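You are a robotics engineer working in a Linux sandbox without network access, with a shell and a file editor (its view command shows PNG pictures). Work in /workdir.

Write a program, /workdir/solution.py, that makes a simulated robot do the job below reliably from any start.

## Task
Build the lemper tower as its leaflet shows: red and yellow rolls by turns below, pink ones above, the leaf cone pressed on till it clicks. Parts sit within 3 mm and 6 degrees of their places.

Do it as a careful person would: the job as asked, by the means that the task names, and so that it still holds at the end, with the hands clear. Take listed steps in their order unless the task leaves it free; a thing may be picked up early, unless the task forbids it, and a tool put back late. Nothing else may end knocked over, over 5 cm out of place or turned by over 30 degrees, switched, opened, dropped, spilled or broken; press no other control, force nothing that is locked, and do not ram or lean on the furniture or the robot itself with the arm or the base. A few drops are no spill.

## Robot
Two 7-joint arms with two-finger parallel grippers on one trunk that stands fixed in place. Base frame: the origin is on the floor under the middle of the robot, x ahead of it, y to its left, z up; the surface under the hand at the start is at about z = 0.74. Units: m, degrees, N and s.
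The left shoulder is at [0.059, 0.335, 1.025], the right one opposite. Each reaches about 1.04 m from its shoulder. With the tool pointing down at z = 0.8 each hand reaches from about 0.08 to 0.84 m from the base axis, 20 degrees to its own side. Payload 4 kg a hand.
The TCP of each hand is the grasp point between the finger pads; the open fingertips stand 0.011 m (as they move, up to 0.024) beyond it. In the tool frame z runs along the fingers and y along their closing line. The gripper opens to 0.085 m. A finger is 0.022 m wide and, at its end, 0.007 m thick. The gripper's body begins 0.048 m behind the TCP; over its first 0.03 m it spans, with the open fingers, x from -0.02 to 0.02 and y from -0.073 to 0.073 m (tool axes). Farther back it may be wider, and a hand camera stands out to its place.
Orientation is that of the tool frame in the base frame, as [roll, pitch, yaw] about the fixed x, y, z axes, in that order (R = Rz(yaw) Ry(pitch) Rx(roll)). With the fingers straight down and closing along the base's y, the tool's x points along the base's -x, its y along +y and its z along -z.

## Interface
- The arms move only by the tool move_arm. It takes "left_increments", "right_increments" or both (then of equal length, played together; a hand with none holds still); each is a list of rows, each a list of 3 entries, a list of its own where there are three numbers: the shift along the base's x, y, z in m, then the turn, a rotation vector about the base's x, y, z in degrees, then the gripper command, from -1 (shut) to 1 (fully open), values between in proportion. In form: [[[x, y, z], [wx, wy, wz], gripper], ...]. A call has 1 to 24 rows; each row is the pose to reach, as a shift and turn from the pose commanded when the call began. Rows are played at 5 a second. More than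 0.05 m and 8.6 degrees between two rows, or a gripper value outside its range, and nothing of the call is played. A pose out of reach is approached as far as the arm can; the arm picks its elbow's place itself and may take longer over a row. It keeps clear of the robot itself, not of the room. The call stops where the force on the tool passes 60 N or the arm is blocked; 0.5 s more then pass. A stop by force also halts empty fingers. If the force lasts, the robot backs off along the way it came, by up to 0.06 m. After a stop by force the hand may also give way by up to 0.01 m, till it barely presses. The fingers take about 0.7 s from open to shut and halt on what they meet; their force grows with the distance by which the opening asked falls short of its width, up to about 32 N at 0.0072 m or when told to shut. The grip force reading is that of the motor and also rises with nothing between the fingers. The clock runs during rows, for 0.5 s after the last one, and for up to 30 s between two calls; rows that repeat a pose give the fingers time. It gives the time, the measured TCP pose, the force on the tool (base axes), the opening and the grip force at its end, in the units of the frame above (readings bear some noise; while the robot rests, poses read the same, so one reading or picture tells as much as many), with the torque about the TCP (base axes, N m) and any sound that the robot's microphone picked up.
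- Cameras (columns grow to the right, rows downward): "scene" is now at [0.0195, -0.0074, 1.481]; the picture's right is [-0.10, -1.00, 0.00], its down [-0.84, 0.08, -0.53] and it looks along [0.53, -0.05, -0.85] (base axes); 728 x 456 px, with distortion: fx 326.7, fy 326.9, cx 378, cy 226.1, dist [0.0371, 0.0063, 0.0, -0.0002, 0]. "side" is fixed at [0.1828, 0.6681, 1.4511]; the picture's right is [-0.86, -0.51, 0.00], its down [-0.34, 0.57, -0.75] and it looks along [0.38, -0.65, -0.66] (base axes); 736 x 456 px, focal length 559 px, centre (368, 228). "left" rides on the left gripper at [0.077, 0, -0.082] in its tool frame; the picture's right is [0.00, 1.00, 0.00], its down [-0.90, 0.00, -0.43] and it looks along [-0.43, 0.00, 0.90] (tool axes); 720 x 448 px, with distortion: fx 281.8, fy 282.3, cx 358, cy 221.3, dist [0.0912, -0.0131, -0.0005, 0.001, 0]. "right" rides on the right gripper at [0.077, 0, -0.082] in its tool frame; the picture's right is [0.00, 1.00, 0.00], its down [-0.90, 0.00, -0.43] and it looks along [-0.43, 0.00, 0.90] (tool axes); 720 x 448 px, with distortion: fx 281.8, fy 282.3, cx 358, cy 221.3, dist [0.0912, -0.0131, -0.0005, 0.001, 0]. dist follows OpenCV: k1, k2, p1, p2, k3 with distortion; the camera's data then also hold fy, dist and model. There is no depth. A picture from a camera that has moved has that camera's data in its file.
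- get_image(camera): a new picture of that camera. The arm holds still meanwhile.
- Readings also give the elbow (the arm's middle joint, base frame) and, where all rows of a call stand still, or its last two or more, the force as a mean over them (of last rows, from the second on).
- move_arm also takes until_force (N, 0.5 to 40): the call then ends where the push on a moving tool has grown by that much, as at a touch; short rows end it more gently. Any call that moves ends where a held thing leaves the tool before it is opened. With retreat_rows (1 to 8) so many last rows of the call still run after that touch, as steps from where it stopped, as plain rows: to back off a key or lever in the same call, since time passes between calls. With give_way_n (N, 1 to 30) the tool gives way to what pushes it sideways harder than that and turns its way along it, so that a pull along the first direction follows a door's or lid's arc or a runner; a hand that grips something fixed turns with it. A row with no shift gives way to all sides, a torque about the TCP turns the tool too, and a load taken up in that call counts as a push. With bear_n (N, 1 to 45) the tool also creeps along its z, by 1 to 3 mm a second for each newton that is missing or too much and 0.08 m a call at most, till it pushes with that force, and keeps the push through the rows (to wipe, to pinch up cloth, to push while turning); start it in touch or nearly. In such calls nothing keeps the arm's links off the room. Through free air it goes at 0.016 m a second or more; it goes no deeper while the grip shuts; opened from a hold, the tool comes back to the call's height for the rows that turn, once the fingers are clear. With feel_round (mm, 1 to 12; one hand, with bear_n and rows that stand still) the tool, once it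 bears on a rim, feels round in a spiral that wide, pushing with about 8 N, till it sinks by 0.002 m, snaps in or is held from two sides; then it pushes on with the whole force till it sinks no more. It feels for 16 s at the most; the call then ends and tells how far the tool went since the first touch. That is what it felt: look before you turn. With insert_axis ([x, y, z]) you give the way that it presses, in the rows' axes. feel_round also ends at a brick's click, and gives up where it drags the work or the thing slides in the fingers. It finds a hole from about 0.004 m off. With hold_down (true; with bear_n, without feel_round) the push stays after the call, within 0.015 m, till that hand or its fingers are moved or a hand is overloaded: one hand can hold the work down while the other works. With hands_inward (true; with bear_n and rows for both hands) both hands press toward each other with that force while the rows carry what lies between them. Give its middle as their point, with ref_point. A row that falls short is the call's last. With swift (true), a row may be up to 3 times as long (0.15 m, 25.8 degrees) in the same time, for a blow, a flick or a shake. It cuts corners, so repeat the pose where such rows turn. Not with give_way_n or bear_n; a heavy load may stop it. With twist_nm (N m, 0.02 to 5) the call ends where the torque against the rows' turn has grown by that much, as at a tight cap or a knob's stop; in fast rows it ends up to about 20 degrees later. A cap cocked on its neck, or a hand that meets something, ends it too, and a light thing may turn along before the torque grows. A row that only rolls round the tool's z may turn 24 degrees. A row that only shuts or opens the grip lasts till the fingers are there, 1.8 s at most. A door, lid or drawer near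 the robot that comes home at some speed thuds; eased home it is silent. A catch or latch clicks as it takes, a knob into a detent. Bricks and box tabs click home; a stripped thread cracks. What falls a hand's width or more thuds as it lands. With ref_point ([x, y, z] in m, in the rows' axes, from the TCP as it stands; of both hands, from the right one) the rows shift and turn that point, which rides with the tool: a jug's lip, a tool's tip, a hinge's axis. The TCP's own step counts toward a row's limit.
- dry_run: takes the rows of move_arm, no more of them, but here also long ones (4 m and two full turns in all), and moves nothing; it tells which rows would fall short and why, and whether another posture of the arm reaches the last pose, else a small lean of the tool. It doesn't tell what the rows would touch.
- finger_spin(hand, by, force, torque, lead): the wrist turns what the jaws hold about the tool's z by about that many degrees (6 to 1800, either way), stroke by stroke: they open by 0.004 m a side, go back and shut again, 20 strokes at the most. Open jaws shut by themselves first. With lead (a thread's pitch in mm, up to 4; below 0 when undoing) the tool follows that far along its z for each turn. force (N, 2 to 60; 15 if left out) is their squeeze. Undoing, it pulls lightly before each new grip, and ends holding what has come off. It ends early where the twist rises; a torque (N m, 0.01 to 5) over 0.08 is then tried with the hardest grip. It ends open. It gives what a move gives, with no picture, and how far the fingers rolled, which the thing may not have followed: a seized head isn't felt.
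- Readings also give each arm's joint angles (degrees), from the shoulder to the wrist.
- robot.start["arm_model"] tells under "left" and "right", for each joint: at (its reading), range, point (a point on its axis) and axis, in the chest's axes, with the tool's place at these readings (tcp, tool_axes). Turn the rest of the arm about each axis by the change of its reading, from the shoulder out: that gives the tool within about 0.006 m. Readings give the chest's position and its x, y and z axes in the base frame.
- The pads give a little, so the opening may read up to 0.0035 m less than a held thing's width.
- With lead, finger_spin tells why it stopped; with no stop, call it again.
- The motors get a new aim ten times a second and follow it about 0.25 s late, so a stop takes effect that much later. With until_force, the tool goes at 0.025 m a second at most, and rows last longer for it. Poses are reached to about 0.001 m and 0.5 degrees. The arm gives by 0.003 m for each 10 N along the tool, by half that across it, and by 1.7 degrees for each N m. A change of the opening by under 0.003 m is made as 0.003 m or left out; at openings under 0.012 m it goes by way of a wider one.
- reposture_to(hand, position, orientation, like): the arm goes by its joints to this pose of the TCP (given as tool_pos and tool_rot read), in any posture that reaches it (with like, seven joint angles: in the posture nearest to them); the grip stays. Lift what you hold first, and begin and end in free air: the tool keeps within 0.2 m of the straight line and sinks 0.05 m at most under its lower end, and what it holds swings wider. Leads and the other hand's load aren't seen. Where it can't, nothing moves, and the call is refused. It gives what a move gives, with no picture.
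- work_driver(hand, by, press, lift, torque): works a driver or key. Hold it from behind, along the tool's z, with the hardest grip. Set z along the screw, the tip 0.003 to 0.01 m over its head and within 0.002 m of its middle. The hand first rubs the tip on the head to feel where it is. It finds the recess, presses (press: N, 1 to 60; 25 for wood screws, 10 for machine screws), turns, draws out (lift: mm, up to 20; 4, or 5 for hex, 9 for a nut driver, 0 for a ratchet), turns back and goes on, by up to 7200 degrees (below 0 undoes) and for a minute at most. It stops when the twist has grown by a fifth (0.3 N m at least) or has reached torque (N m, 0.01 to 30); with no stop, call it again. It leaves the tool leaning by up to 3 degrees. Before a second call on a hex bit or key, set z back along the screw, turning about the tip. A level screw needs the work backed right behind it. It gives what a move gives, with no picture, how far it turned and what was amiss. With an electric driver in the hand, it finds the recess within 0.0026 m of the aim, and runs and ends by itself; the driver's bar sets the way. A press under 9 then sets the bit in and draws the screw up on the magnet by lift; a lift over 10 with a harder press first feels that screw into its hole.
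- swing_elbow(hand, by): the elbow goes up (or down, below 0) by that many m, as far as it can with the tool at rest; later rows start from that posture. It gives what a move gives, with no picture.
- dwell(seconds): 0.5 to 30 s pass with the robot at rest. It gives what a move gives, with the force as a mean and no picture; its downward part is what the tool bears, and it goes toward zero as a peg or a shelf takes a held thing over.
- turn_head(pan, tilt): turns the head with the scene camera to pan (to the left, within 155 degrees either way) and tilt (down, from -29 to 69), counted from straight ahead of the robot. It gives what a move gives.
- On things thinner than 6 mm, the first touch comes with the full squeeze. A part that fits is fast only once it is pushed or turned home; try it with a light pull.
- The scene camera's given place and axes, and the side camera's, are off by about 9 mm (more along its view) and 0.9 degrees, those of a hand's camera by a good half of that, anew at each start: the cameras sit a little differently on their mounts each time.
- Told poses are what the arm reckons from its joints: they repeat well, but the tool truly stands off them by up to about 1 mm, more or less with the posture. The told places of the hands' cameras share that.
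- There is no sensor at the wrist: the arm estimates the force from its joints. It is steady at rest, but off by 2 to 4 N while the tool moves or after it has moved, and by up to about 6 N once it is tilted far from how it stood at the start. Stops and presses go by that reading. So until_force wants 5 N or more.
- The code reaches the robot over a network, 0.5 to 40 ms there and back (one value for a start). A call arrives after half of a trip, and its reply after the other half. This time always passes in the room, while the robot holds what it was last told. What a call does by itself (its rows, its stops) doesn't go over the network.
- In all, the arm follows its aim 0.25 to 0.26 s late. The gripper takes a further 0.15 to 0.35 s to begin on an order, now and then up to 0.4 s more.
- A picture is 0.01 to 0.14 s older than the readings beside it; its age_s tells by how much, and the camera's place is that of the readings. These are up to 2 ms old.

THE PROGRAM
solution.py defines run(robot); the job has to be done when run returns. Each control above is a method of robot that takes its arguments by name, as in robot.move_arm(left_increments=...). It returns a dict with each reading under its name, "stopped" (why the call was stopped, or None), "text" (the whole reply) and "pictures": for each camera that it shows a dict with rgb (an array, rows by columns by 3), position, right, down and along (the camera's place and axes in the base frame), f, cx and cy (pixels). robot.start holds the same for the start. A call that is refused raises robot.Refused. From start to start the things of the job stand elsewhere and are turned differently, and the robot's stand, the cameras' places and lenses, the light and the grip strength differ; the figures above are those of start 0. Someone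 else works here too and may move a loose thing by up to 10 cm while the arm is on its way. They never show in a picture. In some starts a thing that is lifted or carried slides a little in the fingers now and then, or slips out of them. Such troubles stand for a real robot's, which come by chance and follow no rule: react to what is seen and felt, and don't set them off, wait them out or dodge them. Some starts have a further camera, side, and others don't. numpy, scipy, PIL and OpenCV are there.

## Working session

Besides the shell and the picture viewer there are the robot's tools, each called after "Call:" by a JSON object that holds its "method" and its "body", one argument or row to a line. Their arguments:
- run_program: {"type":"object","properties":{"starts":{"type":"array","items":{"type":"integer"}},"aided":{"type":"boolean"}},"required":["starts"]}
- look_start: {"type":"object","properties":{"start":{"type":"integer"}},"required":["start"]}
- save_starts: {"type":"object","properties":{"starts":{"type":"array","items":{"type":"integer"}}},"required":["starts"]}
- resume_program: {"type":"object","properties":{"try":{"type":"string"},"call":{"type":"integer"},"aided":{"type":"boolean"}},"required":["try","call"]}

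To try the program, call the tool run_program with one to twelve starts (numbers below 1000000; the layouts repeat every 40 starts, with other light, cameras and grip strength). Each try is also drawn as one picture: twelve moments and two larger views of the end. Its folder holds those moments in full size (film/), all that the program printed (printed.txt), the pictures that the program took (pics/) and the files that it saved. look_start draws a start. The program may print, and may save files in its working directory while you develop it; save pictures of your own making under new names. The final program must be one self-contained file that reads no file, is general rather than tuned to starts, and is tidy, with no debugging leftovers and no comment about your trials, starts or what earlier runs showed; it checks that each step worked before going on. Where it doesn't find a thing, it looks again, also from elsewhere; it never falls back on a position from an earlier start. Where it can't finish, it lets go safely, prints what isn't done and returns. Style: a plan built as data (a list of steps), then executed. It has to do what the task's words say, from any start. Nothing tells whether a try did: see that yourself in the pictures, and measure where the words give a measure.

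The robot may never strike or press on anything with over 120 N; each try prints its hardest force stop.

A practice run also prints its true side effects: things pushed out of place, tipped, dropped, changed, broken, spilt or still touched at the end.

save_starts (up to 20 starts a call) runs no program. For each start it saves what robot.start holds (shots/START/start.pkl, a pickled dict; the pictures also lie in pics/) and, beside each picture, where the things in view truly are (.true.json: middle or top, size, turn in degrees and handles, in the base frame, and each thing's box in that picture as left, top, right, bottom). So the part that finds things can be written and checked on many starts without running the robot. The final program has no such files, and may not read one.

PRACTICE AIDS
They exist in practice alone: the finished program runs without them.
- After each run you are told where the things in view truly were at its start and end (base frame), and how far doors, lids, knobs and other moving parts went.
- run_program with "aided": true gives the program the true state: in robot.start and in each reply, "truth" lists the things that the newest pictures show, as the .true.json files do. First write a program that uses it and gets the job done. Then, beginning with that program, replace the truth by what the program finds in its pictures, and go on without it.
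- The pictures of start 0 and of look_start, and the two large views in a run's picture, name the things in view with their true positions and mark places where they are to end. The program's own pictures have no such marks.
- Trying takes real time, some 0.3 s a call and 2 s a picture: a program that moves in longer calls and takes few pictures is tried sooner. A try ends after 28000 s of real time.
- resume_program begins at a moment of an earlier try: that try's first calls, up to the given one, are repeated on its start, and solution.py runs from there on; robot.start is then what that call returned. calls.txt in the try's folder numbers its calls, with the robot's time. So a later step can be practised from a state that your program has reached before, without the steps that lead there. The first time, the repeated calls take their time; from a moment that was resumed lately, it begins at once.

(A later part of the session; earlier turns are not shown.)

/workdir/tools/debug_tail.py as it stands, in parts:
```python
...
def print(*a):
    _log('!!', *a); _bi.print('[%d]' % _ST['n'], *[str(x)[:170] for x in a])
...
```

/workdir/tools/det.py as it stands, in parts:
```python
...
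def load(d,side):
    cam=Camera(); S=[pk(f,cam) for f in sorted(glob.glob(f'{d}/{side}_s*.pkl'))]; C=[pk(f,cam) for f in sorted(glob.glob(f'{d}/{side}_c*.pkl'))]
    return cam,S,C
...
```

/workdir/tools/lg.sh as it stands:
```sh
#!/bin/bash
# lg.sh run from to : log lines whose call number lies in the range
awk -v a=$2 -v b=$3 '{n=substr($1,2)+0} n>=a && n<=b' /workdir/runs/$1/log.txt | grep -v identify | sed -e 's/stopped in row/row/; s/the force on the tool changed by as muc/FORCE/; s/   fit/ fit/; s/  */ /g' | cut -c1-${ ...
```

Call:
{"method": "run_program", "body": {
  "starts": [0,2,3,22]
}}

```text
start 0: the program ran to its end; ended at 796 s after 396 calls; force stops 0; side effects: none; picture: runs/013_start0/film.png
truly, at the start (base frame, m): tower base middle [0.472, -0.09, 0.816], turned -92.0 degrees; bamboo spacer middle [0.39, -0.504, 0.778], turned 103.0 degrees; upper tier middle [0.517, -0.326, 0.773], turned 83.0 degrees; red party roll middle [0.395, 0.097, 0.766], turned -89.0 degrees; yellow party roll middle [0.316, 0.194, 0.759], turned -25.0 degrees; red party roll middle [0.502, 0.262, 0.766], turned 44.0 degrees; yellow party roll middle [0.579, 0.323, 0.766], turned 170.0 degrees; red party roll middle [0.563, 0.177, 0.766], turned -96.0 degrees; yellow party roll middle [0.478, 0.095, 0.766], turned -90.0 degrees; pink party roll middle [0.369, 0.274, 0.766], turned 29.0 degrees; pink party roll middle [0.48, 0.179, 0.766], turned -96.0 degrees; pink party roll middle [0.56, 0.092, 0.766], turned -90.0 degrees; leaf cone middle [0.559, -0.486, 0.762], turned -28.0 degrees; tower parts board middle [0.472, -0.09, 0.744], turned -92.0 degrees; tower leaflet middle [0.761, 0.063, 0.873], turned -97.0 degrees
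truly, at the end (base frame, m): tower base middle [0.472, -0.09, 0.816], turned -92.0 degrees; bamboo spacer middle [0.472, -0.091, 0.79], turned 174.0 degrees; upper tier middle [0.471, -0.091, 0.843], turned 148.0 degrees; red party roll middle [0.511, -0.027, 0.778], turned -32.0 degrees; yellow party roll middle [0.432, -0.154, 0.778], turned -32.0 degrees; red party roll middle [0.508, -0.157, 0.778], turned 28.0 degrees; yellow party roll middle [0.436, -0.024, 0.778], turned -152.0 degrees; red party roll middle [0.397, -0.088, 0.778], turned -92.0 degrees; yellow party roll middle [0.547, -0.093, 0.778], turned -92.0 degrees; pink party roll middle [0.446, -0.133, 0.843], turned 150.0 degrees; pink party roll middle [0.447, -0.046, 0.843], turned 28.0 degrees; pink party roll middle [0.521, -0.093, 0.843], turned -92.0 degrees; leaf cone middle [0.472, -0.09, 0.905], turned -75.0 degrees; sieve disc middle [0.595, -0.635, 0.75], turned -90.0 degrees
[396] The tower is built.
pics 121 real 769s

start 2: the program ran to its end; ended at 559 s after 298 calls; force stops 0; side effects: none; picture: runs/013_start2/film.png
truly, at the start (base frame, m): tower base middle [0.511, -0.064, 0.816], turned -89.0 degrees; bamboo spacer middle [0.4, -0.448, 0.778], turned -129.0 degrees; upper tier middle [0.516, -0.304, 0.773], turned -89.0 degrees; red party roll middle [0.44, 0.121, 0.766], turned -3.0 degrees; yellow party roll middle [0.385, 0.208, 0.766], turned -173.0 degrees; red party roll middle [0.537, 0.336, 0.766], turned -4.0 degrees; yellow party roll middle [0.615, 0.328, 0.766], turned 14.0 degrees; red party roll middle [0.608, 0.201, 0.766], turned -48.0 degrees; yellow party roll middle [0.507, 0.121, 0.766], turned -87.0 degrees; pink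 party roll middle [0.399, 0.344, 0.766], turned 121.0 degrees; pink party roll middle [0.505, 0.206, 0.766], turned -93.0 degrees; pink party roll middle [0.59, 0.123, 0.766], turned -87.0 degrees; leaf cone middle [0.63, -0.483, 0.762], turned -21.0 degrees; tower leaflet middle [0.817, 0.147, 0.873], turned -103.0 degrees; tower parts board middle [0.511, -0.064, 0.744], turned -89.0 degrees
truly, at the end (base frame, m): tower base middle [0.511, -0.064, 0.816], turned -89.0 degrees; bamboo spacer middle [0.511, -0.064, 0.79], turned -162.0 degrees; upper tier middle [0.511, -0.063, 0.843], turned 151.0 degrees; red party roll middle [0.55, -0.128, 0.778], turned 31.0 degrees; yellow party roll middle [0.476, -0.129, 0.778], turned 151.0 degrees; red party roll middle [0.436, -0.065, 0.778], turned -88.0 degrees; yellow party roll middle [0.471, 0.002, 0.778], turned -149.0 degrees; red party roll middle [0.548, 0.002, 0.778], turned -29.0 degrees; yellow party roll middle [0.586, -0.062, 0.778], turned -89.0 degrees; pink party roll middle [0.487, -0.107, 0.843], turned -28.0 degrees; pink party roll middle [0.486, -0.021, 0.843], turned -150.0 degrees; pink party roll middle [0.563, -0.062, 0.843], turned -89.0 degrees; leaf cone middle [0.511, -0.064, 0.905], turned -42.0 degrees
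[298] The tower is built.
pics 91 real 534s

start 3: the program ran to its end; ended at 1747 s after 578 calls; force stops 0; side effects: none; picture: runs/013_start3/film.png
truly, at the start (base frame, m): tower base middle [0.477, -0.104, 0.816], turned -176.0 degrees; bamboo spacer middle [0.458, -0.5, 0.778], turned -165.0 degrees; upper tier middle [0.468, -0.34, 0.773], turned -89.0 degrees; red party roll middle [0.332, 0.066, 0.764], turned -87.0 degrees; yellow party roll middle [0.343, 0.172, 0.766], turned -173.0 degrees; red party roll middle [0.409, 0.276, 0.766], turned -79.0 degrees; yellow party roll middle [0.489, 0.323, 0.766], turned 36.0 degrees; red party roll middle [0.572, 0.266, 0.766], turned 83.0 degrees; yellow party roll middle [0.464, 0.085, 0.766], turned -87.0 degrees; pink party roll middle [0.275, 0.29, 0.757], turned -161.0 degrees; pink party roll middle [0.443, 0.165, 0.766], turned 120.0 degrees; pink party roll middle [0.576, 0.1, 0.766], turned 158.0 degrees; leaf cone middle [0.561, -0.518, 0.762], turned -39.0 degrees; tower parts board middle [0.466, -0.1, 0.744], turned -89.0 degrees; tower leaflet middle [0.768, 0.08, 0.873], turned -93.0 degrees
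truly, at the end (base frame, m): tower base middle [0.477, -0.103, 0.816], turned -176.0 degrees; bamboo spacer middle [0.477, -0.104, 0.79], turned 110.0 degrees; upper tier middle [0.478, -0.104, 0.843], turned 123.0 degrees; red party roll middle [0.539, -0.062, 0.778], turned -56.0 degrees; yellow party roll middle [0.416, -0.145, 0.778], turned 123.0 degrees; red party roll middle [0.41, -0.071, 0.778], turned 63.0 degrees; yellow party roll middle [0.472, -0.028, 0.778], turned -176.0 degrees; red party roll middle [0.483, -0.178, 0.778], turned 4.0 degrees; yellow party roll middle [0.543, -0.136, 0.778], turned -117.0 degrees; pink party roll middle [0.545, 0.269, 0.768], turned -178.0 degrees; pink party roll middle [0.476, -0.053, 0.843], turned -178.0 degrees; pink party roll middle [0.437, -0.13, 0.843], turned 122.0 degrees; leaf cone middle [0.561, -0.518, 0.762], turned -39.0 degrees; sieve disc middle [0.595, -0.635, 0.75], turned -90.0 degrees
[242] Trouble: the left arm was stopped: stopped in row 14 (left hand): the held thing left the tool; the commanded pose is now the measured one.
[262] Trouble: the left arm was stopped: stopped in row 3 (left hand): the held thing left the tool; the commanded pose is now the measured one.
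[578] Not done: pink roll on the upper tier, cone on the upper tier.
pics 162 real 1645s

start 22: the program ran to its end; ended at 936 s after 463 calls; force stops 0; side effects: none; picture: runs/013_start22/film.png
truly, at the start (base frame, m): tower base middle [0.63, -0.096, 0.816], turned -91.0 degrees; bamboo spacer middle [0.504, -0.492, 0.778], turned 156.0 degrees; upper tier middle [0.627, -0.336, 0.773], turned -91.0 degrees; red party roll middle [0.549, 0.106, 0.766], turned -4.0 degrees; yellow party roll middle [0.521, 0.243, 0.766], turned 106.0 degrees; red party roll middle [0.611, 0.311, 0.766], turned 169.0 degrees; yellow party roll middle [0.712, 0.31, 0.766], turned 9.0 degrees; red party roll middle [0.716, 0.191, 0.766], turned -102.0 degrees; yellow party roll middle [0.637, 0.106, 0.766], turned -8.0 degrees; pink party roll middle [0.528, 0.328, 0.766], turned -24.0 degrees; pink party roll middle [0.634, 0.174, 0.766], turned -95.0 degrees; pink party roll middle [0.716, 0.088, 0.766], turned -89.0 degrees; leaf cone middle [0.719, -0.508, 0.762], turned 33.0 degrees; tower parts board middle [0.63, -0.096, 0.744], turned -91.0 degrees
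truly, at the end (base frame, m): tower base middle [0.63, -0.096, 0.816], turned -91.0 degrees; bamboo spacer middle [0.631, -0.096, 0.79], turned -175.0 degrees; upper tier middle [0.629, -0.096, 0.843], turned 143.0 degrees; red party roll middle [0.669, -0.031, 0.778], turned 150.0 degrees; yellow party roll middle [0.706, -0.096, 0.778], turned 89.0 degrees; red party roll middle [0.555, -0.094, 0.778], turned -91.0 degrees; yellow party roll middle [0.592, -0.16, 0.778], turned -31.0 degrees; red party roll middle [0.667, -0.161, 0.778], turned 29.0 degrees; yellow party roll middle [0.594, -0.029, 0.778], turned -151.0 degrees; pink party roll middle [0.6, -0.137, 0.843], turned -35.0 degrees; pink party roll middle [0.606, -0.05, 0.843], turned 22.0 degrees; pink party roll middle [0.679, -0.101, 0.843], turned -96.0 degrees; leaf cone middle [0.63, -0.096, 0.905], turned 75.0 degrees
[316] Trouble: there is no way to carry the cone as it is held.
[320] A view is left out: the right arm was stopped: it fell short of the pose.
[336] Trouble: there is no way to carry the cone as it is held.
[358] Trouble: there is no way to carry the cone as it is held.
[379] Trouble: the right arm was stopped: stopped in row 6 (right hand): the held thing left the tool; the commanded pose is now the measured one.
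[399] Trouble: the right arm was stopped: stopped in row 12 (right hand): the held thing left the tool; the commanded pose is now the measured one.
[463] The tower is built.
pics 134 real 914s
```

```bash
cd /workdir && ls runs/013_start22 && tools/lg.sh 013_start22 225 470 175 | grep -v 'set_grip\|fit#.* \(cone\|pink roll\) '
```

```text
calls.txt
film
film.png
log.txt
pics
printed.txt
rec.pkl
solution.py
[225 p70] move {'until_force': 8} [0.6233, -0.0898, 0.8146] F [-1.7, -0.1, 3.4] op 0.0249 28.8 
[228 p71] fit#90 base 7 v1 d[-0.6 -0.4 -2.3] r[ 0.2 0. -0.1] share 0.80 
[228 p71] fit#91 spacer 1 v1 d[ 1.3 -0.8 0.2] r[ 0.8 -0.3 0. ] share 0.81 
[228 p71] recognise (0.6318 -0.0951 0.7882 t0.5 h149.0) 0.81
[228 p71] check OK spacer d[ 0.6 -0.4 0. ] misfit 0.27
[228 p71] choose == upper tier right cost 3.1 w25 (0.626 -0.334 0.793 lean 0 cam -61)->(0.631 -0.095 0.861 lean 0 cam 179) 
[236 p73] fit#92 base 7 v2 d[-0.9 -0.5 -0.1] r[ 0.1 -0. 0.3] share 0.77 
[236 p73] fit#93 red roll 1 v2 d[-0.2 -0.1 -0.1] r[0.1 0.1 0.4] share 0.78 
[236 p73] fit#94 red roll 1 v2 d[ 0.2 -0.1 0.1] r[-0.1 -0.3 0.6] share 0.79 
[236 p73] fit#95 red roll 1 v2 d[ 0.1 -0.1 -0.4] r[-0.1 0.1 -0.3] share 0.77 
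[236 p73] fit#96 yellow roll 1 v2 d[-0.1 0.2 -0.4] r[0.7 0.1 0.2] share 0.75 
[236 p73] fit#97 yellow roll 1 v2 d[ 0.2 0. -0.4] r[-0.4 -0. 0.2] share 0.81 
[236 p73] fit#98 yellow roll 1 v2 d[-0.2 0.1 -0.4] r[0.5 0.2 0. ] share 0.77 
[236 p73] inspect done
[236 p73] choose == upper tier right cost 1.1 w25 (0.626 -0.334 0.793 lean 0 cam -61)->(0.630 -0.095 0.863 lean 0 cam 179) 
[238 p74] fit#99 upper tier 1 v1 d[ 0.9 -1.1 -0.7] r[ 0.2 0.3 -0.4] share 0.92 
[238 p74] recognise (0.6268 -0.3348 0.7484 t0.0 h-1.0) 0.89
[240 p74] move {'until_force': 5} [0.627, -0.3346, 0.7914] F [-0.2, -0.1, 0.8] op 0.0392 0.1 
[244 p75] fit#100 upper tier 1 v1 d[ 0.2 -0.2 -0.8] r[ 0.4 0.3 -0.4] share 0.84 
[247 p76] fit#101 upper tier 1 v1 d[ 0.9 0.7 -1.2] r[ 0.1 -0. -5.2] share 0.85 
[247 p76] fit#102 upper tier 1 v1 d[-0. -0. -0.] r[-0.1 0.1 -0.1] share 0.85 
[247 p76] in_hand SLID upper tier d[-0.9 0.7 1.2] r[-0.2 -0. 5.2] share 0.85
[249 p77] fit#103 upper tier 1 v1 d[-0.3 -0. 0.3] r[-0.1 0.4 -0.3] share 0.87 
[251 p77] move {'until_force': 8} [0.6302, -0.0957, 0.8668] F [-0.3, 1.7, 1.9] op 0.0235 27.8 row 11 (right hand): the force on the tool changed by as mu 
[252 p77] move {'until_force': 8} [0.6303, -0.0955, 0.8668] F [-2.0, 0.5, 9.2] op 0.0235 29.3 
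[255 p78] fit#104 upper tier 1 v1 d[-0.2 -0.2 -3.5] r[-0.2 0.3 -0.3] share 0.91 
[255 p78] recognise (0.6303 -0.0950 0.8182 t0.2 h-1.3) 0.89
[255 p78] check OK upper tier d[0.1 0.2 0. ] misfit 0.10
[255 p78] choose == pink roll right cost 3.3 w38 (0.710 0.086 0.786 lean 15 cam 1)->(0.674 -0.096 0.864 lean 15 cam -1) 
[258 p79] recognise (0.7152 0.0884 0.7655 t0.7 h91.4) 0.79 0.63 0.68 0.64
[260 p79] move {'until_force': 5} [0.7102, 0.0876, 0.7852] F [-1.6, 1.7, 1.1] op 0.0484 0.1 
[265 p81] fit#108 upper tier 1 v1 d[ 0.5 -0.2 0. ] r[-0. -0. 0.3] share 0.76 
[267 p82] fit#110 upper tier 1 v1 d[-0.1 -0.2 0. ] r[ 0. -0. 0.3] share 0.84 
[269 p82] move {'until_force': 5} [0.6745, -0.0958, 0.8667] F [0.0, 1.2, 0.9] op 0.0337 3.0 
[272 p83] fit#111 upper tier 1 v1 d[ 0. -0.5 -0.2] r[ 0. -0. -0.5] share 0.88 
[272 p83] recognise (0.6808 -0.0961 0.8434 t2.3 h89.6) 0.80 0.64 0.70 0.62
[272 p83] check OK pink roll d[1.1 0.5 0. ] misfit 0.53
[272 p83] choose == pink roll right cost 3.3 w38 (0.627 0.175 0.786 lean 15 cam -4)->(0.610 -0.057 0.864 lean 15 cam 119) 
[274 p84] recognise (0.6333 0.1745 0.7655 t0.4 h85.2) 0.78 0.61 0.69 0.61
[276 p84] move {'until_force': 5} [0.6281, 0.1755, 0.7856] F [-0.7, 0.7, 1.6] op 0.0484 0.0 
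[282 p86] fit#116 upper tier 2 v1 d[-1.3 1.6 -0. ] r[-0. -0. 0.2] share 0.86 
[284 p87] fit#118 upper tier 2 v1 d[-0.4 -0.2 -0. ] r[-0. -0. -0.4] share 0.92 
[286 p87] move {'until_force': 5} [0.6082, -0.0567, 0.8696] F [-0.2, -0.2, 1.0] op 0.0337 2.5 
[289 p88] fit#119 upper tier 2 v1 d[ 0.3 -0.1 -0.3] r[-0. 0. 0.1] share 0.80 
[289 p88] recognise (0.6064 -0.0518 0.8430 t0.3 h-151.0) 0.75 0.64 0.68 0.62
[289 p88] check OK pink roll d[ 0.4 -0.4 0. ] misfit 0.21
[289 p88] choose == pink roll right cost 3.9 w38 (0.526 0.323 0.786 lean 15 cam 65)->(0.601 -0.140 0.864 lean 15 cam 59) 
[291 p89] recognise (0.5278 0.3281 0.7654 t0.7 h155.7) 0.81 0.64 0.71 0.60
[293 p89] move {'until_force': 5} [0.5255, 0.3235, 0.7856] F [-0.6, -1.0, 2.4] op 0.0484 0.2 
[296 p90] in_hand SLID pink roll d[-1.3 0.3 2.9] r[ 0. -0.7 0.1] share 0.67
[299 p91] fit#125 upper tier 3 v1 d[-0.1 -1.6 -1.1] r[-0. 0. -0.1] share 0.77 
[301 p92] fit#127 upper tier 3 v1 d[ 0.2 0.1 -2.8] r[-0.1 0.1 -0.1] share 0.73 
[303 p92] move {'until_force': 5} [0.6011, -0.1416, 0.8667] F [-0.3, 0.0, 1.5] op 0.0337 3.1 
[306 p93] fit#128 upper tier 3 v1 d[-0.1 -0.7 -1.8] r[-0. 0. 0.] share 0.69 
[306 p93] recognise (0.6036 -0.1376 0.8425 t0.7 h148.9) 0.81 0.53 0.69 0.55
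[306 p93] check OK pink roll d[-0.2 0.7 0. ] misfit 0.25
[306 p93] choose == cone right cost 12.0 w40 (0.714 -0.516 0.778 lean 52 cam 75)->(0.622 -0.109 0.890 lean 55 cam 58) 
[310 p95] recognise (0.7091 -0.5434 0.7720 t106.4 h-105.5) 0.55
[312 p95] move {'until_force': 5} [0.7163, -0.5174, 0.7795] F [0.1, 1.5, 0.5] op 0.0543 0.0 
[316 p96] !! Trouble: there is no way to carry the cone as it is held.
[317 p96] move {'until_force': 5} [0.7165, -0.5168, 0.7795] F [-0.2, 0.9, 0.2] op 0.04 28.5 
[319 p96] forget cone(0.7092 -0.5454 0.7731 t109.4 h75.8)
[320 p96] !! A view is left out: the right arm was stopped: it fell short of the pose.
[325 p98] search cone 2 views -> ['(0.7094 -0.5424 0.7714 t105.6 h-105.7)']
[325 p98] choose == cone right cost 8.7 w40 (0.715 -0.523 0.777 lean 41 cam 74)->(0.618 -0.096 0.884 lean 65 cam -1) 
[330 p100] recognise (0.7096 -0.5443 0.7717 t108.0 h-106.1) 0.59
[332 p100] move {'until_force': 5} [0.7153, -0.5249, 0.7768] F [0.8, 1.1, -0.3] op 0.0548 0.1 
[336 p101] !! Trouble: there is no way to carry the cone as it is held.
[337 p101] move {'until_force': 5} [0.7151, -0.5244, 0.7772] F [0.3, 0.6, 0.4] op 0.04 28.5 
[339 p101] forget cone(0.7096 -0.5450 0.7731 t110.2 h73.9)
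[347 p104] search cone 3 views -> ['(0.7099 -0.5423 0.7722 t106.3 h-105.2)']
[347 p104] choose == cone right cost 8.4 w40 (0.715 -0.523 0.778 lean 41 cam 75)->(0.618 -0.096 0.884 lean 65 cam -1) 
[352 p106] recognise (0.7102 -0.5436 0.7723 t108.6 h-105.7) 0.60
[354 p106] move {'until_force': 5} [0.7159, -0.5238, 0.7774] F [1.1, 1.5, -0.1] op 0.0543 0.1 
[358 p107] !! Trouble: there is no way to carry the cone as it is held.
[359 p107] move {'until_force': 5} [0.7161, -0.5238, 0.7778] F [-1.2, 0.4, 1.3] op 0.04 28.7 row 7 (right hand): FORCE 
[361 p107] forget cone(0.7104 -0.5452 0.7723 t109.8 h72.9)
[369 p110] search cone 3 views -> ['(0.7103 -0.5422 0.7715 t105.7 h-104.9)']
[369 p110] choose == cone right cost 8.6 w40 (0.716 -0.523 0.777 lean 41 cam 75)->(0.618 -0.096 0.884 lean 65 cam -1) 
[374 p112] recognise (0.7105 -0.5444 0.7719 t108.1 h-105.6) 0.60
[376 p112] move {'until_force': 5} [0.7155, -0.5249, 0.7771] F [-0.1, 0.5, -0.2] op 0.0543 0.1 
[379 p112] move {} [0.7159, -0.5248, 0.8069] F [-0.4, 0.2, -0.9] op 0.0 21.9 row 6 (right hand): the held thing left the tool; the comma 
[379 p112] !! Trouble: the right arm was stopped: row 6 (right hand): the held thing left the tool; the commanded pose is now the measured one.
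[381 p112] forget cone(0.7104 -0.5446 0.8022 t108.1 h74.6)
[389 p115] search cone 3 views -> ['(0.7118 -0.5585 0.7584 t78.5 h76.6)']
[389 p115] choose == cone right cost 4.8 w40 (0.715 -0.543 0.773 lean 13 cam 77)->(0.618 -0.096 0.884 lean 65 cam -1) 
[392 p116] recognise (0.7136 -0.5592 0.7585 t78.7 h77.8) 0.61
[394 p116] move {'until_force': 5} [0.7169, -0.5444, 0.7725] F [-0.6, 0.1, 0.3] op 0.0548 0.1 
[399 p117] move {} [0.6644, -0.3126, 0.8973] F [-1.4, 1.5, 0.7] op 0.0255 1.5 row 12 (right hand): the held thing left the tool; the comm 
[399 p117] !! Trouble: the right arm was stopped: row 12 (right hand): the held thing left the tool; the commanded pose is now the measured one.
[401 p117] move {'until_force': 5} [0.7163, -0.5438, 0.7725] F [0.2, 0.8, 1.2] op 0.0 23.4 
[403 p117] forget cone(0.7130 -0.5607 0.7567 t82.0 h-102.7)
[411 p120] search cone 3 views -> ['(0.6729 -0.3206 0.7688 t93.0 h107.6)']
[411 p120] choose == cone right cost 6.3 w40 (0.679 -0.338 0.780 lean 28 cam -72)->(0.618 -0.096 0.884 lean 65 cam -1) 
[415 p122] recognise (0.6742 -0.3223 0.7691 t94.0 h107.6) 0.54
[417 p122] move {'until_force': 5} [0.6798, -0.3401, 0.78] F [0.4, 0.3, 1.8] op 0.0543 0.1 
[421 p123] in_hand SLID cone d[-1.2 0.2 -0.7] r[ 0. -11.9 0.4] share 0.67
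[424 p124] fit#143 upper tier 4 v1 d[0.9 1.6 0. ] r[-0. 0. -0.1] share 0.72 
[426 p125] fit#145 upper tier 4 v1 d[-0.2 -0.5 -0. ] r[-0. -0. 0.2] share 0.70 
[428 p125] move {'until_force': 8} [0.6175, -0.0949, 0.8832] F [1.7, 2.1, 4.2] op 0.0396 28.5 
[429 p125] move {'bear_n': 10, 'insert_axis': [0, 0, -1]} [0.6176, -0.0948, 0.883] F [0.2, 1.7, 9.3] op 0.0396 28.8 
[430 p125] move {'bear_n': 14, 'insert_axis': [0, 0, -1]} [0.6177, -0.0945, 0.8827] F [-1.6, 1.0, 14.8] op 0.0396 28.5 
[431 p125] move {'bear_n': 18, 'insert_axis': [0, 0, -1]} [0.6181, -0.095, 0.8818] F [-2.3, 0.8, 17.7] op 0.0396 28.3 heard: snap
[433 p125] check OK cone d[ 2.4 -0.1 -2.9] misfit 1.13
[435 p125] reposture right
[440 p127] fit#146 upper tier 4 v2 d[-1.6 -0.4 1.4] r[ 0. 0.1 -3.7] share 0.48 
[440 p127] inspect done
[440 p127] choose == pink roll right cost 2.7 w38 (0.596 -0.134 0.866 lean 1 cam 54)->(0.600 -0.136 0.867 lean 0 cam 55) 
[442 p128] recognise (0.5962 -0.1344 0.8443 t1.5 h143.4) 0.81 0.62 0.67 0.60
[444 p128] move {'until_force': 5} [0.5958, -0.1348, 0.8642] F [-0.8, 0.3, 1.8] op 0.048 0.2 
[447 p129] in_hand SLID pink roll d[-1.1 0.1 3.5] r[ 0. -0.5 0.4] share 0.56
[449 p130] in_hand SLID pink roll d[-0.2 0. 4.9] r[0. 0.6 0. ] share 0.70
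[449 p130] fit#155 upper tier 3 v1 d[-0.5 -1.2 0.5] r[-0. 0. -0.6] share 0.69 
[451 p131] fit#157 upper tier 3 v1 d[ 0.4 -0.1 -1.2] r[-0. 0. 0.2] share 0.56 
[453 p131] move {'until_force': 5} [0.601, -0.1359, 0.8728] F [-0.2, 1.5, 2.9] op 0.0332 3.3 
[456 p132] fit#158 upper tier 3 v1 d[-0.1 0.1 -0.5] r[-0. 0. -0.1] share 0.62 
[456 p132] recognise (0.6005 -0.1368 0.8432 t0.8 h144.9) 0.85 0.69 0.69 0.67
[456 p132] check OK pink roll d[1. 0.2 0. ] misfit 0.35
[461 p134] fit#160 upper tier 4 v2 d[0.1 1.3 0.2] r[ 0. 0. -0.1] share 0.68 
[461 p134] inspect done
[463 p134] !! The tower is built.
```

```bash
cd /workdir && tools/lg.sh 013_start22 374 440 175 | grep  'set_grip\|fit#.* cone '; python3 tools/rp.py 013_start22 p112 p116 p117 p122 p123 p124 p125 p126 p127
```

```text
[374 p112] fit#136 cone 1 v2 d[ 0.2 -2.1 0.4] r[-2.4 0.5 -0.6] share 0.64 
[378 p112] set_grip op 0.0400 squeeze 28.5
[380 p112] set_grip op 0.0548 squeeze 0.1
[392 p116] fit#137 cone 1 v1 d[ 1.9 -0.7 0. ] r[-0.2 -0. 1.2] share 0.62 
[396 p116] set_grip op 0.0400 squeeze 28.8
[398 p117] fit#138 cone 1 v1 d[ 0. -1.7 -1.5] r[-3.4 0.7 -0.2] share 0.71 
[402 p117] set_grip op 0.0548 squeeze 0.0
[415 p122] fit#139 cone 1 v2 d[ 1.2 -1.7 -0.5] r[ 0.9 0.3 -0. ] share 0.48 
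[419 p122] set_grip op 0.0396 squeeze 28.9
[421 p123] fit#140 cone 1 v1 d[-0.4 0.6 1.2] r[11.3 3.7 -0.3] share 0.70 
[421 p123] fit#141 cone 1 v1 d[-0. 0.2 0.2] r[ 0.7 0.2 -0. ] share 0.67 
[424 p124] fit#142 cone 1 v1 d[ 0.5 -0.1 0.1] r[-0.1 0.6 0. ] share 0.72 
[426 p125] fit#144 cone 1 v1 d[-0.2 -0. -1.1] r[-0.4 0.4 0.1] share 0.75 
[432 p125] set_grip op 0.0552 squeeze 0.0
```

View /workdir/view/a.png

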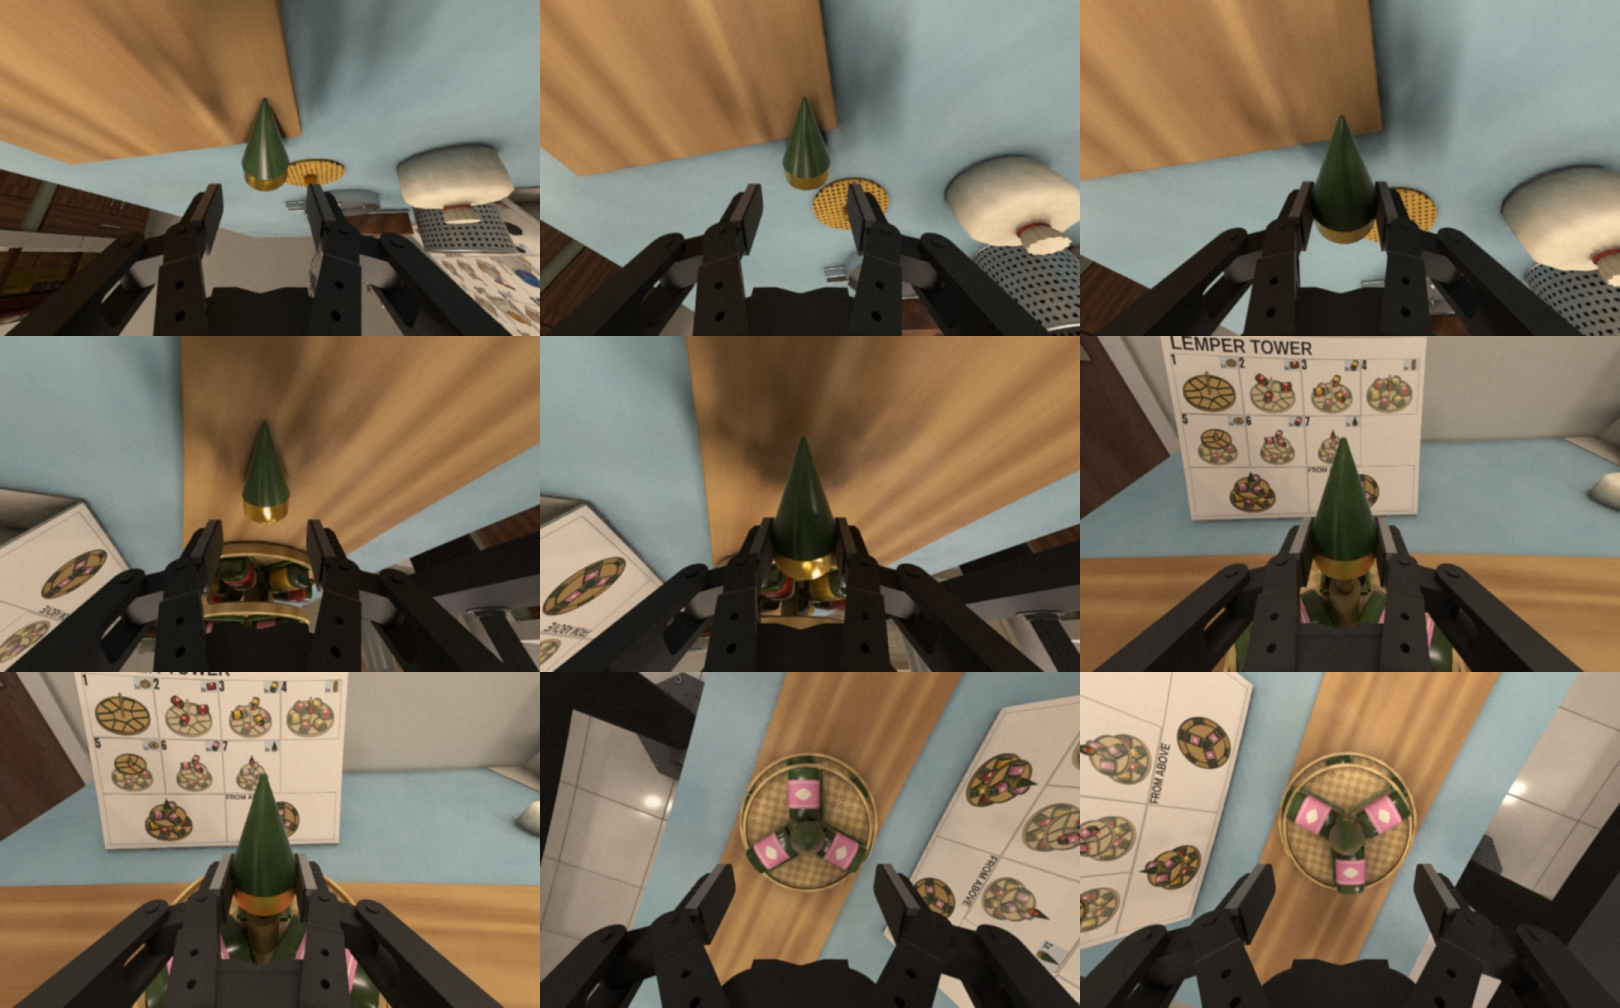

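```bash
cd /workdir && ls shots/0/pics && python3 -c "
import json; d=json.load(open('shots/0/pics/000_scene.true.json')); print(type(d)); 
for t in (d if isinstance(d,list) else d['things'])[:5]: print(t)
"; cat tools/truth.py; tools/lg.sh 013_start3 230 578 150 | grep 'choose\|!!\|forget' | head -40
```

```text
000_left.json
000_left.png
000_left.true.json
000_right.json
000_right.png
000_right.true.json
000_scene.json
000_scene.png
000_scene.true.json
000_side.json
000_side.png
000_side.true.json
<class 'dict'>
{'name': 'tower base', 'centre': [0.472, -0.09, 0.816], 'size': [0.235, 0.235, 0.134], 'yaw': -92.0, 'tilt': 0, 'foot_top_z': [0.749, 0.883], 'box': [346, 180, 437, 259]}
{'name': 'bamboo spacer', 'centre': [0.39, -0.504, 0.778], 'size': [0.026, 0.025, 0.058], 'yaw': 103.0, 'tilt': 0, 'foot_top_z': [0.749, 0.807], 'box': [552, 216, 575, 238]}
{'name': 'upper tier', 'centre': [0.517, -0.326, 0.773], 'size': [0.182, 0.179, 0.048], 'yaw': 83.0, 'tilt': 0, 'foot_top_z': [0.749, 0.797], 'box': [442, 170, 512, 227]}
{'name': 'red party roll', 'centre': [0.395, 0.097, 0.766], 'size': [0.038, 0.06, 0.034], 'yaw': -89.0, 'tilt': 0, 'foot_top_z': [0.749, 0.783], 'box': [310, 234, 328, 263]}
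{'name': 'yellow party roll', 'centre': [0.316, 0.194, 0.759], 'size': [0.038, 0.06, 0.034], 'yaw': -25.0, 'tilt': 90, 'foot_top_z': [0.74, 0.778], 'box': [260, 272, 293, 296]}
import json,glob,pickle,numpy as np
def truth(s):
    th={}
    for f in sorted(glob.glob(f'/workdir/shots/{s%40}/pics/*.true.json')):
        for t in json.load(open(f))['things']: th[(t['name'],tuple(t['centre']))]=t
    return list(th.values())
def start(s): return pickle.load(open(f'/workdir/shots/{s}/start.pkl','rb'))
def named(T,n): return [t for t in T if n in t['name']]
[230 p72] choose == pink roll left cost 36.2 w60 (0.283 0.291 0.767 lean 33 cam 19)->(0.400 0.109 0.775 lean 60 cam -120) STAGE tilt 90
[242 p75] !! Trouble: the left arm was stopped: row 14 (left hand): the held thing left the tool; the commanded pose is now the measured one.
[246 p75] forget pink roll(0.2720 0.2891 0.7587 t177.9 h17.9)
[254 p78] choose == pink roll left cost 33.2 w60 (0.278 0.292 0.769 lean 28 cam 18)->(0.545 0.260 0.775 lean 60 cam 90) STAGE tilt 90
[262 p80] !! Trouble: the left arm was stopped: row 3 (left hand): the held thing left the tool; the commanded pose is now the measured one.
[265 p80] forget pink roll(0.2728 0.2901 0.7579 t178.4 h17.9)
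[273 p83] choose == pink roll left cost 33.4 w60 (0.278 0.293 0.768 lean 29 cam 18)->(0.545 0.260 0.775 lean 60 cam 90) STAGE tilt 90
[294 p89] choose == pink roll left cost 17.8 w60 (0.545 0.280 0.774 lean 61 cam -88)->(0.548 0.110 0.777 lean 30 cam 60) STAGE tilt 0
[298 p90] choose == pink roll left cost 17.8 w60 (0.546 0.259 0.774 lean 60 cam 90)->(0.548 0.110 0.777 lean 30 cam 60) STAGE tilt 0
[302 p91] choose == pink roll left cost 17.6 w60 (0.545 0.280 0.775 lean 60 cam -88)->(0.548 0.110 0.777 lean 30 cam 60) STAGE tilt 0
[306 p92] choose == pink roll left cost 17.9 w60 (0.546 0.259 0.774 lean 61 cam 90)->(0.548 0.110 0.777 lean 30 cam 60) STAGE tilt 0
[310 p93] choose == pink roll left cost 17.6 w60 (0.545 0.280 0.775 lean 60 cam -88)->(0.548 0.110 0.777 lean 30 cam 60) STAGE tilt 0
[314 p94] choose == pink roll left cost 17.9 w60 (0.546 0.259 0.774 lean 61 cam 90)->(0.548 0.110 0.777 lean 30 cam 60) STAGE tilt 0
[318 p95] choose == pink roll left cost 17.6 w60 (0.545 0.280 0.775 lean 60 cam -88)->(0.548 0.110 0.777 lean 30 cam 60) STAGE tilt 0
[322 p96] choose == pink roll left cost 18.0 w60 (0.546 0.259 0.774 lean 62 cam 91)->(0.548 0.110 0.777 lean 30 cam 60) STAGE tilt 0
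[326 p97] choose == pink roll left cost 17.6 w60 (0.545 0.280 0.775 lean 59 cam -88)->(0.548 0.110 0.777 lean 30 cam 60) STAGE tilt 0
[330 p98] choose == pink roll left cost 17.9 w60 (0.546 0.259 0.774 lean 62 cam 90)->(0.548 0.110 0.777 lean 30 cam 60) STAGE tilt 0
[334 p99] choose == pink roll left cost 17.7 w60 (0.545 0.279 0.775 lean 60 cam -87)->(0.548 0.110 0.777 lean 30 cam 60) STAGE tilt 0
[338 p100] choose == pink roll left cost 17.9 w60 (0.546 0.259 0.774 lean 61 cam 89)->(0.548 0.110 0.777 lean 30 cam 60) STAGE tilt 0
[342 p101] choose == pink roll left cost 17.6 w60 (0.545 0.280 0.775 lean 59 cam -88)->(0.548 0.110 0.777 lean 30 cam 60) STAGE tilt 0
[346 p102] choose == pink roll left cost 18.0 w60 (0.546 0.259 0.774 lean 62 cam 89)->(0.548 0.110 0.777 lean 30 cam 60) STAGE tilt 0
[350 p103] choose == pink roll left cost 17.6 w60 (0.545 0.280 0.775 lean 59 cam -88)->(0.548 0.110 0.777 lean 30 cam 60) STAGE tilt 0
[354 p104] choose == pink roll left cost 18.0 w60 (0.546 0.259 0.774 lean 62 cam 90)->(0.548 0.110 0.777 lean 30 cam 60) STAGE tilt 0
[358 p105] choose == pink roll left cost 17.5 w60 (0.545 0.279 0.775 lean 59 cam -90)->(0.548 0.110 0.777 lean 30 cam 60) STAGE tilt 0
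[362 p106] choose == pink roll left cost 18.0 w60 (0.546 0.259 0.774 lean 62 cam 90)->(0.548 0.110 0.777 lean 30 cam 60) STAGE tilt 0
[366 p107] choose == pink roll left cost 17.5 w60 (0.545 0.279 0.775 lean 59 cam -91)->(0.548 0.110 0.777 lean 30 cam 60) STAGE tilt 0
[370 p108] choose == pink roll left cost 18.0 w60 (0.546 0.258 0.774 lean 61 cam 91)->(0.548 0.110 0.777 lean 30 cam 60) STAGE tilt 0
[374 p109] choose == pink roll left cost 17.6 w60 (0.545 0.280 0.775 lean 59 cam -88)->(0.548 0.110 0.777 lean 30 cam 60) STAGE tilt 0
[378 p110] choose == pink roll left cost 17.9 w60 (0.546 0.259 0.774 lean 61 cam 90)->(0.548 0.110 0.777 lean 30 cam 60) STAGE tilt 0
[382 p111] choose == pink roll left cost 17.6 w60 (0.545 0.279 0.775 lean 59 cam -89)->(0.548 0.110 0.777 lean 30 cam 60) STAGE tilt 0
[386 p112] choose == pink roll left cost 17.9 w60 (0.546 0.259 0.774 lean 61 cam 90)->(0.548 0.110 0.777 lean 30 cam 60) STAGE tilt 0
[390 p113] choose == pink roll left cost 17.6 w60 (0.545 0.280 0.775 lean 60 cam -87)->(0.548 0.110 0.777 lean 30 cam 60) STAGE tilt 0
[394 p114] choose == pink roll left cost 18.0 w60 (0.546 0.259 0.774 lean 62 cam 89)->(0.548 0.110 0.777 lean 30 cam 60) STAGE tilt 0
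[398 p115] choose == pink roll left cost 17.6 w60 (0.545 0.280 0.775 lean 59 cam -87)->(0.548 0.110 0.777 lean 30 cam 60) STAGE tilt 0
[402 p116] choose == pink roll left cost 18.0 w60 (0.546 0.259 0.774 lean 62 cam 90)->(0.548 0.110 0.777 lean 30 cam 60) STAGE tilt 0
[406 p117] choose == pink roll left cost 17.5 w60 (0.545 0.280 0.775 lean 59 cam -89)->(0.548 0.110 0.777 lean 30 cam 60) STAGE tilt 0
[410 p118] choose == pink roll left cost 18.0 w60 (0.546 0.258 0.774 lean 62 cam 90)->(0.548 0.110 0.777 lean 30 cam 60) STAGE tilt 0
[414 p119] choose == pink roll left cost 17.5 w60 (0.545 0.279 0.775 lean 59 cam -89)->(0.548 0.110 0.777 lean 30 cam 60) STAGE tilt 0
[418 p120] choose == pink roll left cost 18.0 w60 (0.546 0.258 0.774 lean 62 cam 90)->(0.548 0.110 0.777 lean 30 cam 60) STAGE tilt 0
[422 p121] choose == pink roll left cost 17.6 w60 (0.545 0.280 0.775 lean 59 cam -88)->(0.548 0.110 0.777 lean 30 cam 60) STAGE tilt 0
```

```bash
cd /workdir && tools/lg.sh 013_start3 230 304 170; python3 tools/rp.py 013_start3 p74 p75 p80 p86 p87 p88 p89 p90 p91
```

```text
[230 p72] fit#94 upper tier 2 v1 d[ 0.4 -0.1 -1.6] r[-0. 0.1 0.1] share 0.73 
[230 p72] fit#95 pink roll 1 v1 d[ 0.8 -0.3 -0.5] r[ 0.9 -0.6 -0. ] share 0.85 
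[230 p72] recognise (0.4365 -0.1295 0.8427 t0.8 h122.4) 0.83 0.63 0.73 0.64
[230 p72] check OK pink roll d[0.6 0.5 0. ] misfit 0.29
[230 p72] choose == pink roll left cost 36.2 w60 (0.283 0.291 0.767 lean 33 cam 19)->(0.400 0.109 0.775 lean 60 cam -120) STAGE tilt 90
[236 p74] fit#96 pink roll 1 v2 d[-2.1 0.4 -0. ] r[ 1. -0.6 -0.7] share 0.73 
[236 p74] recognise (0.2747 0.2898 0.7575 t177.8 h-161.9) 0.80 0.58 0.62 0.51
[238 p74] move {'until_force': 5} [0.2803, 0.2915, 0.7668] F [1.7, -0.1, 0.0] op 0.0744 0.1 
[239 p74] set_grip op 0.0552 squeeze 1.8
[241 p75] fit#97 pink roll 1 v1 d[-2.6 -0.5 -1.9] r[-0.4 -0.2 -0.2] share 0.79 
[241 p75] fit#98 pink roll 1 v1 d[-0.1 -0. -0. ] r[-0.1 -0. -0. ] share 0.79 
[241 p75] in_hand SLID pink roll d[-1.2 -0.2 3. ] r[-0.2 0.1 0.4] share 0.79
[242 p75] move {} [0.3224, 0.2294, 0.8573] F [2.1, 2.1, -1.1] op 0.0549 1.2 row 14 (left hand): the held thing left the tool; the comma 
[242 p75] !! Trouble: the left arm was stopped: row 14 (left hand): the held thing left the tool; the commanded pose is now the measured one.
[244 p75] move {'until_force': 5} [0.2804, 0.2914, 0.7704] F [1.2, -0.1, -0.1] op 0.0549 1.0 row 6 (left hand): FORCEh 
[245 p75] set_grip op 0.0741 squeeze 0.1
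[246 p75] forget pink roll(0.2720 0.2891 0.7587 t177.9 h17.9)
[254 p78] search pink roll 3 views -> ['(0.2729 0.2903 0.7584 t177.8 h-162.0)']
[254 p78] choose == pink roll left cost 33.2 w60 (0.278 0.292 0.769 lean 28 cam 18)->(0.545 0.260 0.775 lean 60 cam 90) STAGE tilt 90
[258 p80] fit#99 pink roll 1 v2 d[ 0. -0.3 -1.3] r[ 0.5 0.8 -0.4] share 0.75 
[258 p80] recognise (0.2729 0.2900 0.7571 t178.2 h-162.4) 0.80 0.58 0.62 0.50
[260 p80] move {'until_force': 5} [0.278, 0.2914, 0.768] F [0.8, 0.8, -0.4] op 0.0741 0.1 
[261 p80] set_grip op 0.0555 squeeze 1.2
[262 p80] move {} [0.278, 0.2915, 0.785] F [1.0, 0.1, -1.2] op 0.0552 1.7 row 3 (left hand): the held thing left the tool; the comman 
[262 p80] !! Trouble: the left arm was stopped: row 3 (left hand): the held thing left the tool; the commanded pose is now the measured one.
[263 p80] move {'until_force': 5} [0.2781, 0.2917, 0.768] F [2.4, 0.8, 2.3] op 0.0555 1.9 
[264 p80] set_grip op 0.0744 squeeze 0.1
[265 p80] forget pink roll(0.2728 0.2901 0.7579 t178.4 h17.9)
[273 p83] search pink roll 3 views -> ['(0.2721 0.2910 0.7582 t179.4 h-162.2)']
[273 p83] choose == pink roll left cost 33.4 w60 (0.278 0.293 0.768 lean 29 cam 18)->(0.545 0.260 0.775 lean 60 cam 90) STAGE tilt 90
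[275 p83] reposture left
[279 p85] fit#100 pink roll 1 v2 d[ 0.1 -0.2 -0.5] r[ 1.2 0.4 -0.7] share 0.72 
[279 p85] recognise (0.2722 0.2908 0.7576 t178.5 h-162.9) 0.79 0.58 0.61 0.50
[281 p85] move {'until_force': 5} [0.2775, 0.2924, 0.7672] F [2.7, 0.7, 1.1] op 0.0744 0.0 
[282 p85] set_grip op 0.0552 squeeze 1.8
[284 p86] fit#101 pink roll 1 v1 d[-2.2 -0.1 -2.4] r[-1.3 3. -0.2] share 0.70 
[284 p86] fit#102 pink roll 1 v1 d[-0.1 -0. -0.1] r[-0.2 0.4 -0. ] share 0.71 
[284 p86] in_hand SLID pink roll d[-0.7 -0.5 3.1] r[-0.2 -3.3 0.4] share 0.71
[287 p87] fit#103 pink roll 1 v1 d[ 1. 0.5 -0.8] r[ 0.2 0.4 -0.1] share 0.76 
[289 p88] fit#104 pink roll 1 v1 d[-0.1 0.1 0.4] r[-0.1 0.1 -0.1] share 0.71 
[291 p88] move {'until_force': 5} [0.5444, 0.2567, 0.7754] F [0.6, -2.7, 0.5] op 0.0549 1.6 
[292 p88] set_grip op 0.0741 squeeze 0.0
[294 p89] fit#105 pink roll 1 v1 d[ 0.2 0.2 -1.3] r[-1.4 0.6 0.5] share 0.75 
[294 p89] recognise (0.5450 0.2703 0.7664 t91.3 h65.3) 0.72 0.49 0.60 0.57
[294 p89] choose == pink roll left cost 17.8 w60 (0.545 0.280 0.774 lean 61 cam -88)->(0.548 0.110 0.777 lean 30 cam 60) STAGE tilt 0
[298 p90] fit#106 pink roll 1 v1 d[ 0.8 -1. -0.5] r[ 1.1 -0.3 -1. ] share 0.71 
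[298 p90] recognise (0.5458 0.2692 0.7682 t90.1 h159.3) 0.71 0.45 0.75 0.52
[298 p90] choose == pink roll left cost 17.8 w60 (0.546 0.259 0.774 lean 60 cam 90)->(0.548 0.110 0.777 lean 30 cam 60) STAGE tilt 0
[302 p91] fit#107 pink roll 1 v1 d[-0.5 1. -2.5] r[-0.1 0.4 0.6] share 0.67 
[302 p91] recognise (0.5453 0.2702 0.7662 t89.9 h-6.2) 0.62 0.48 0.73 0.41
[302 p91] choose == pink roll left cost 17.6 w60 (0.545 0.280 0.775 lean 60 cam -88)->(0.548 0.110 0.777 lean 30 cam 60) STAGE tilt 0
```

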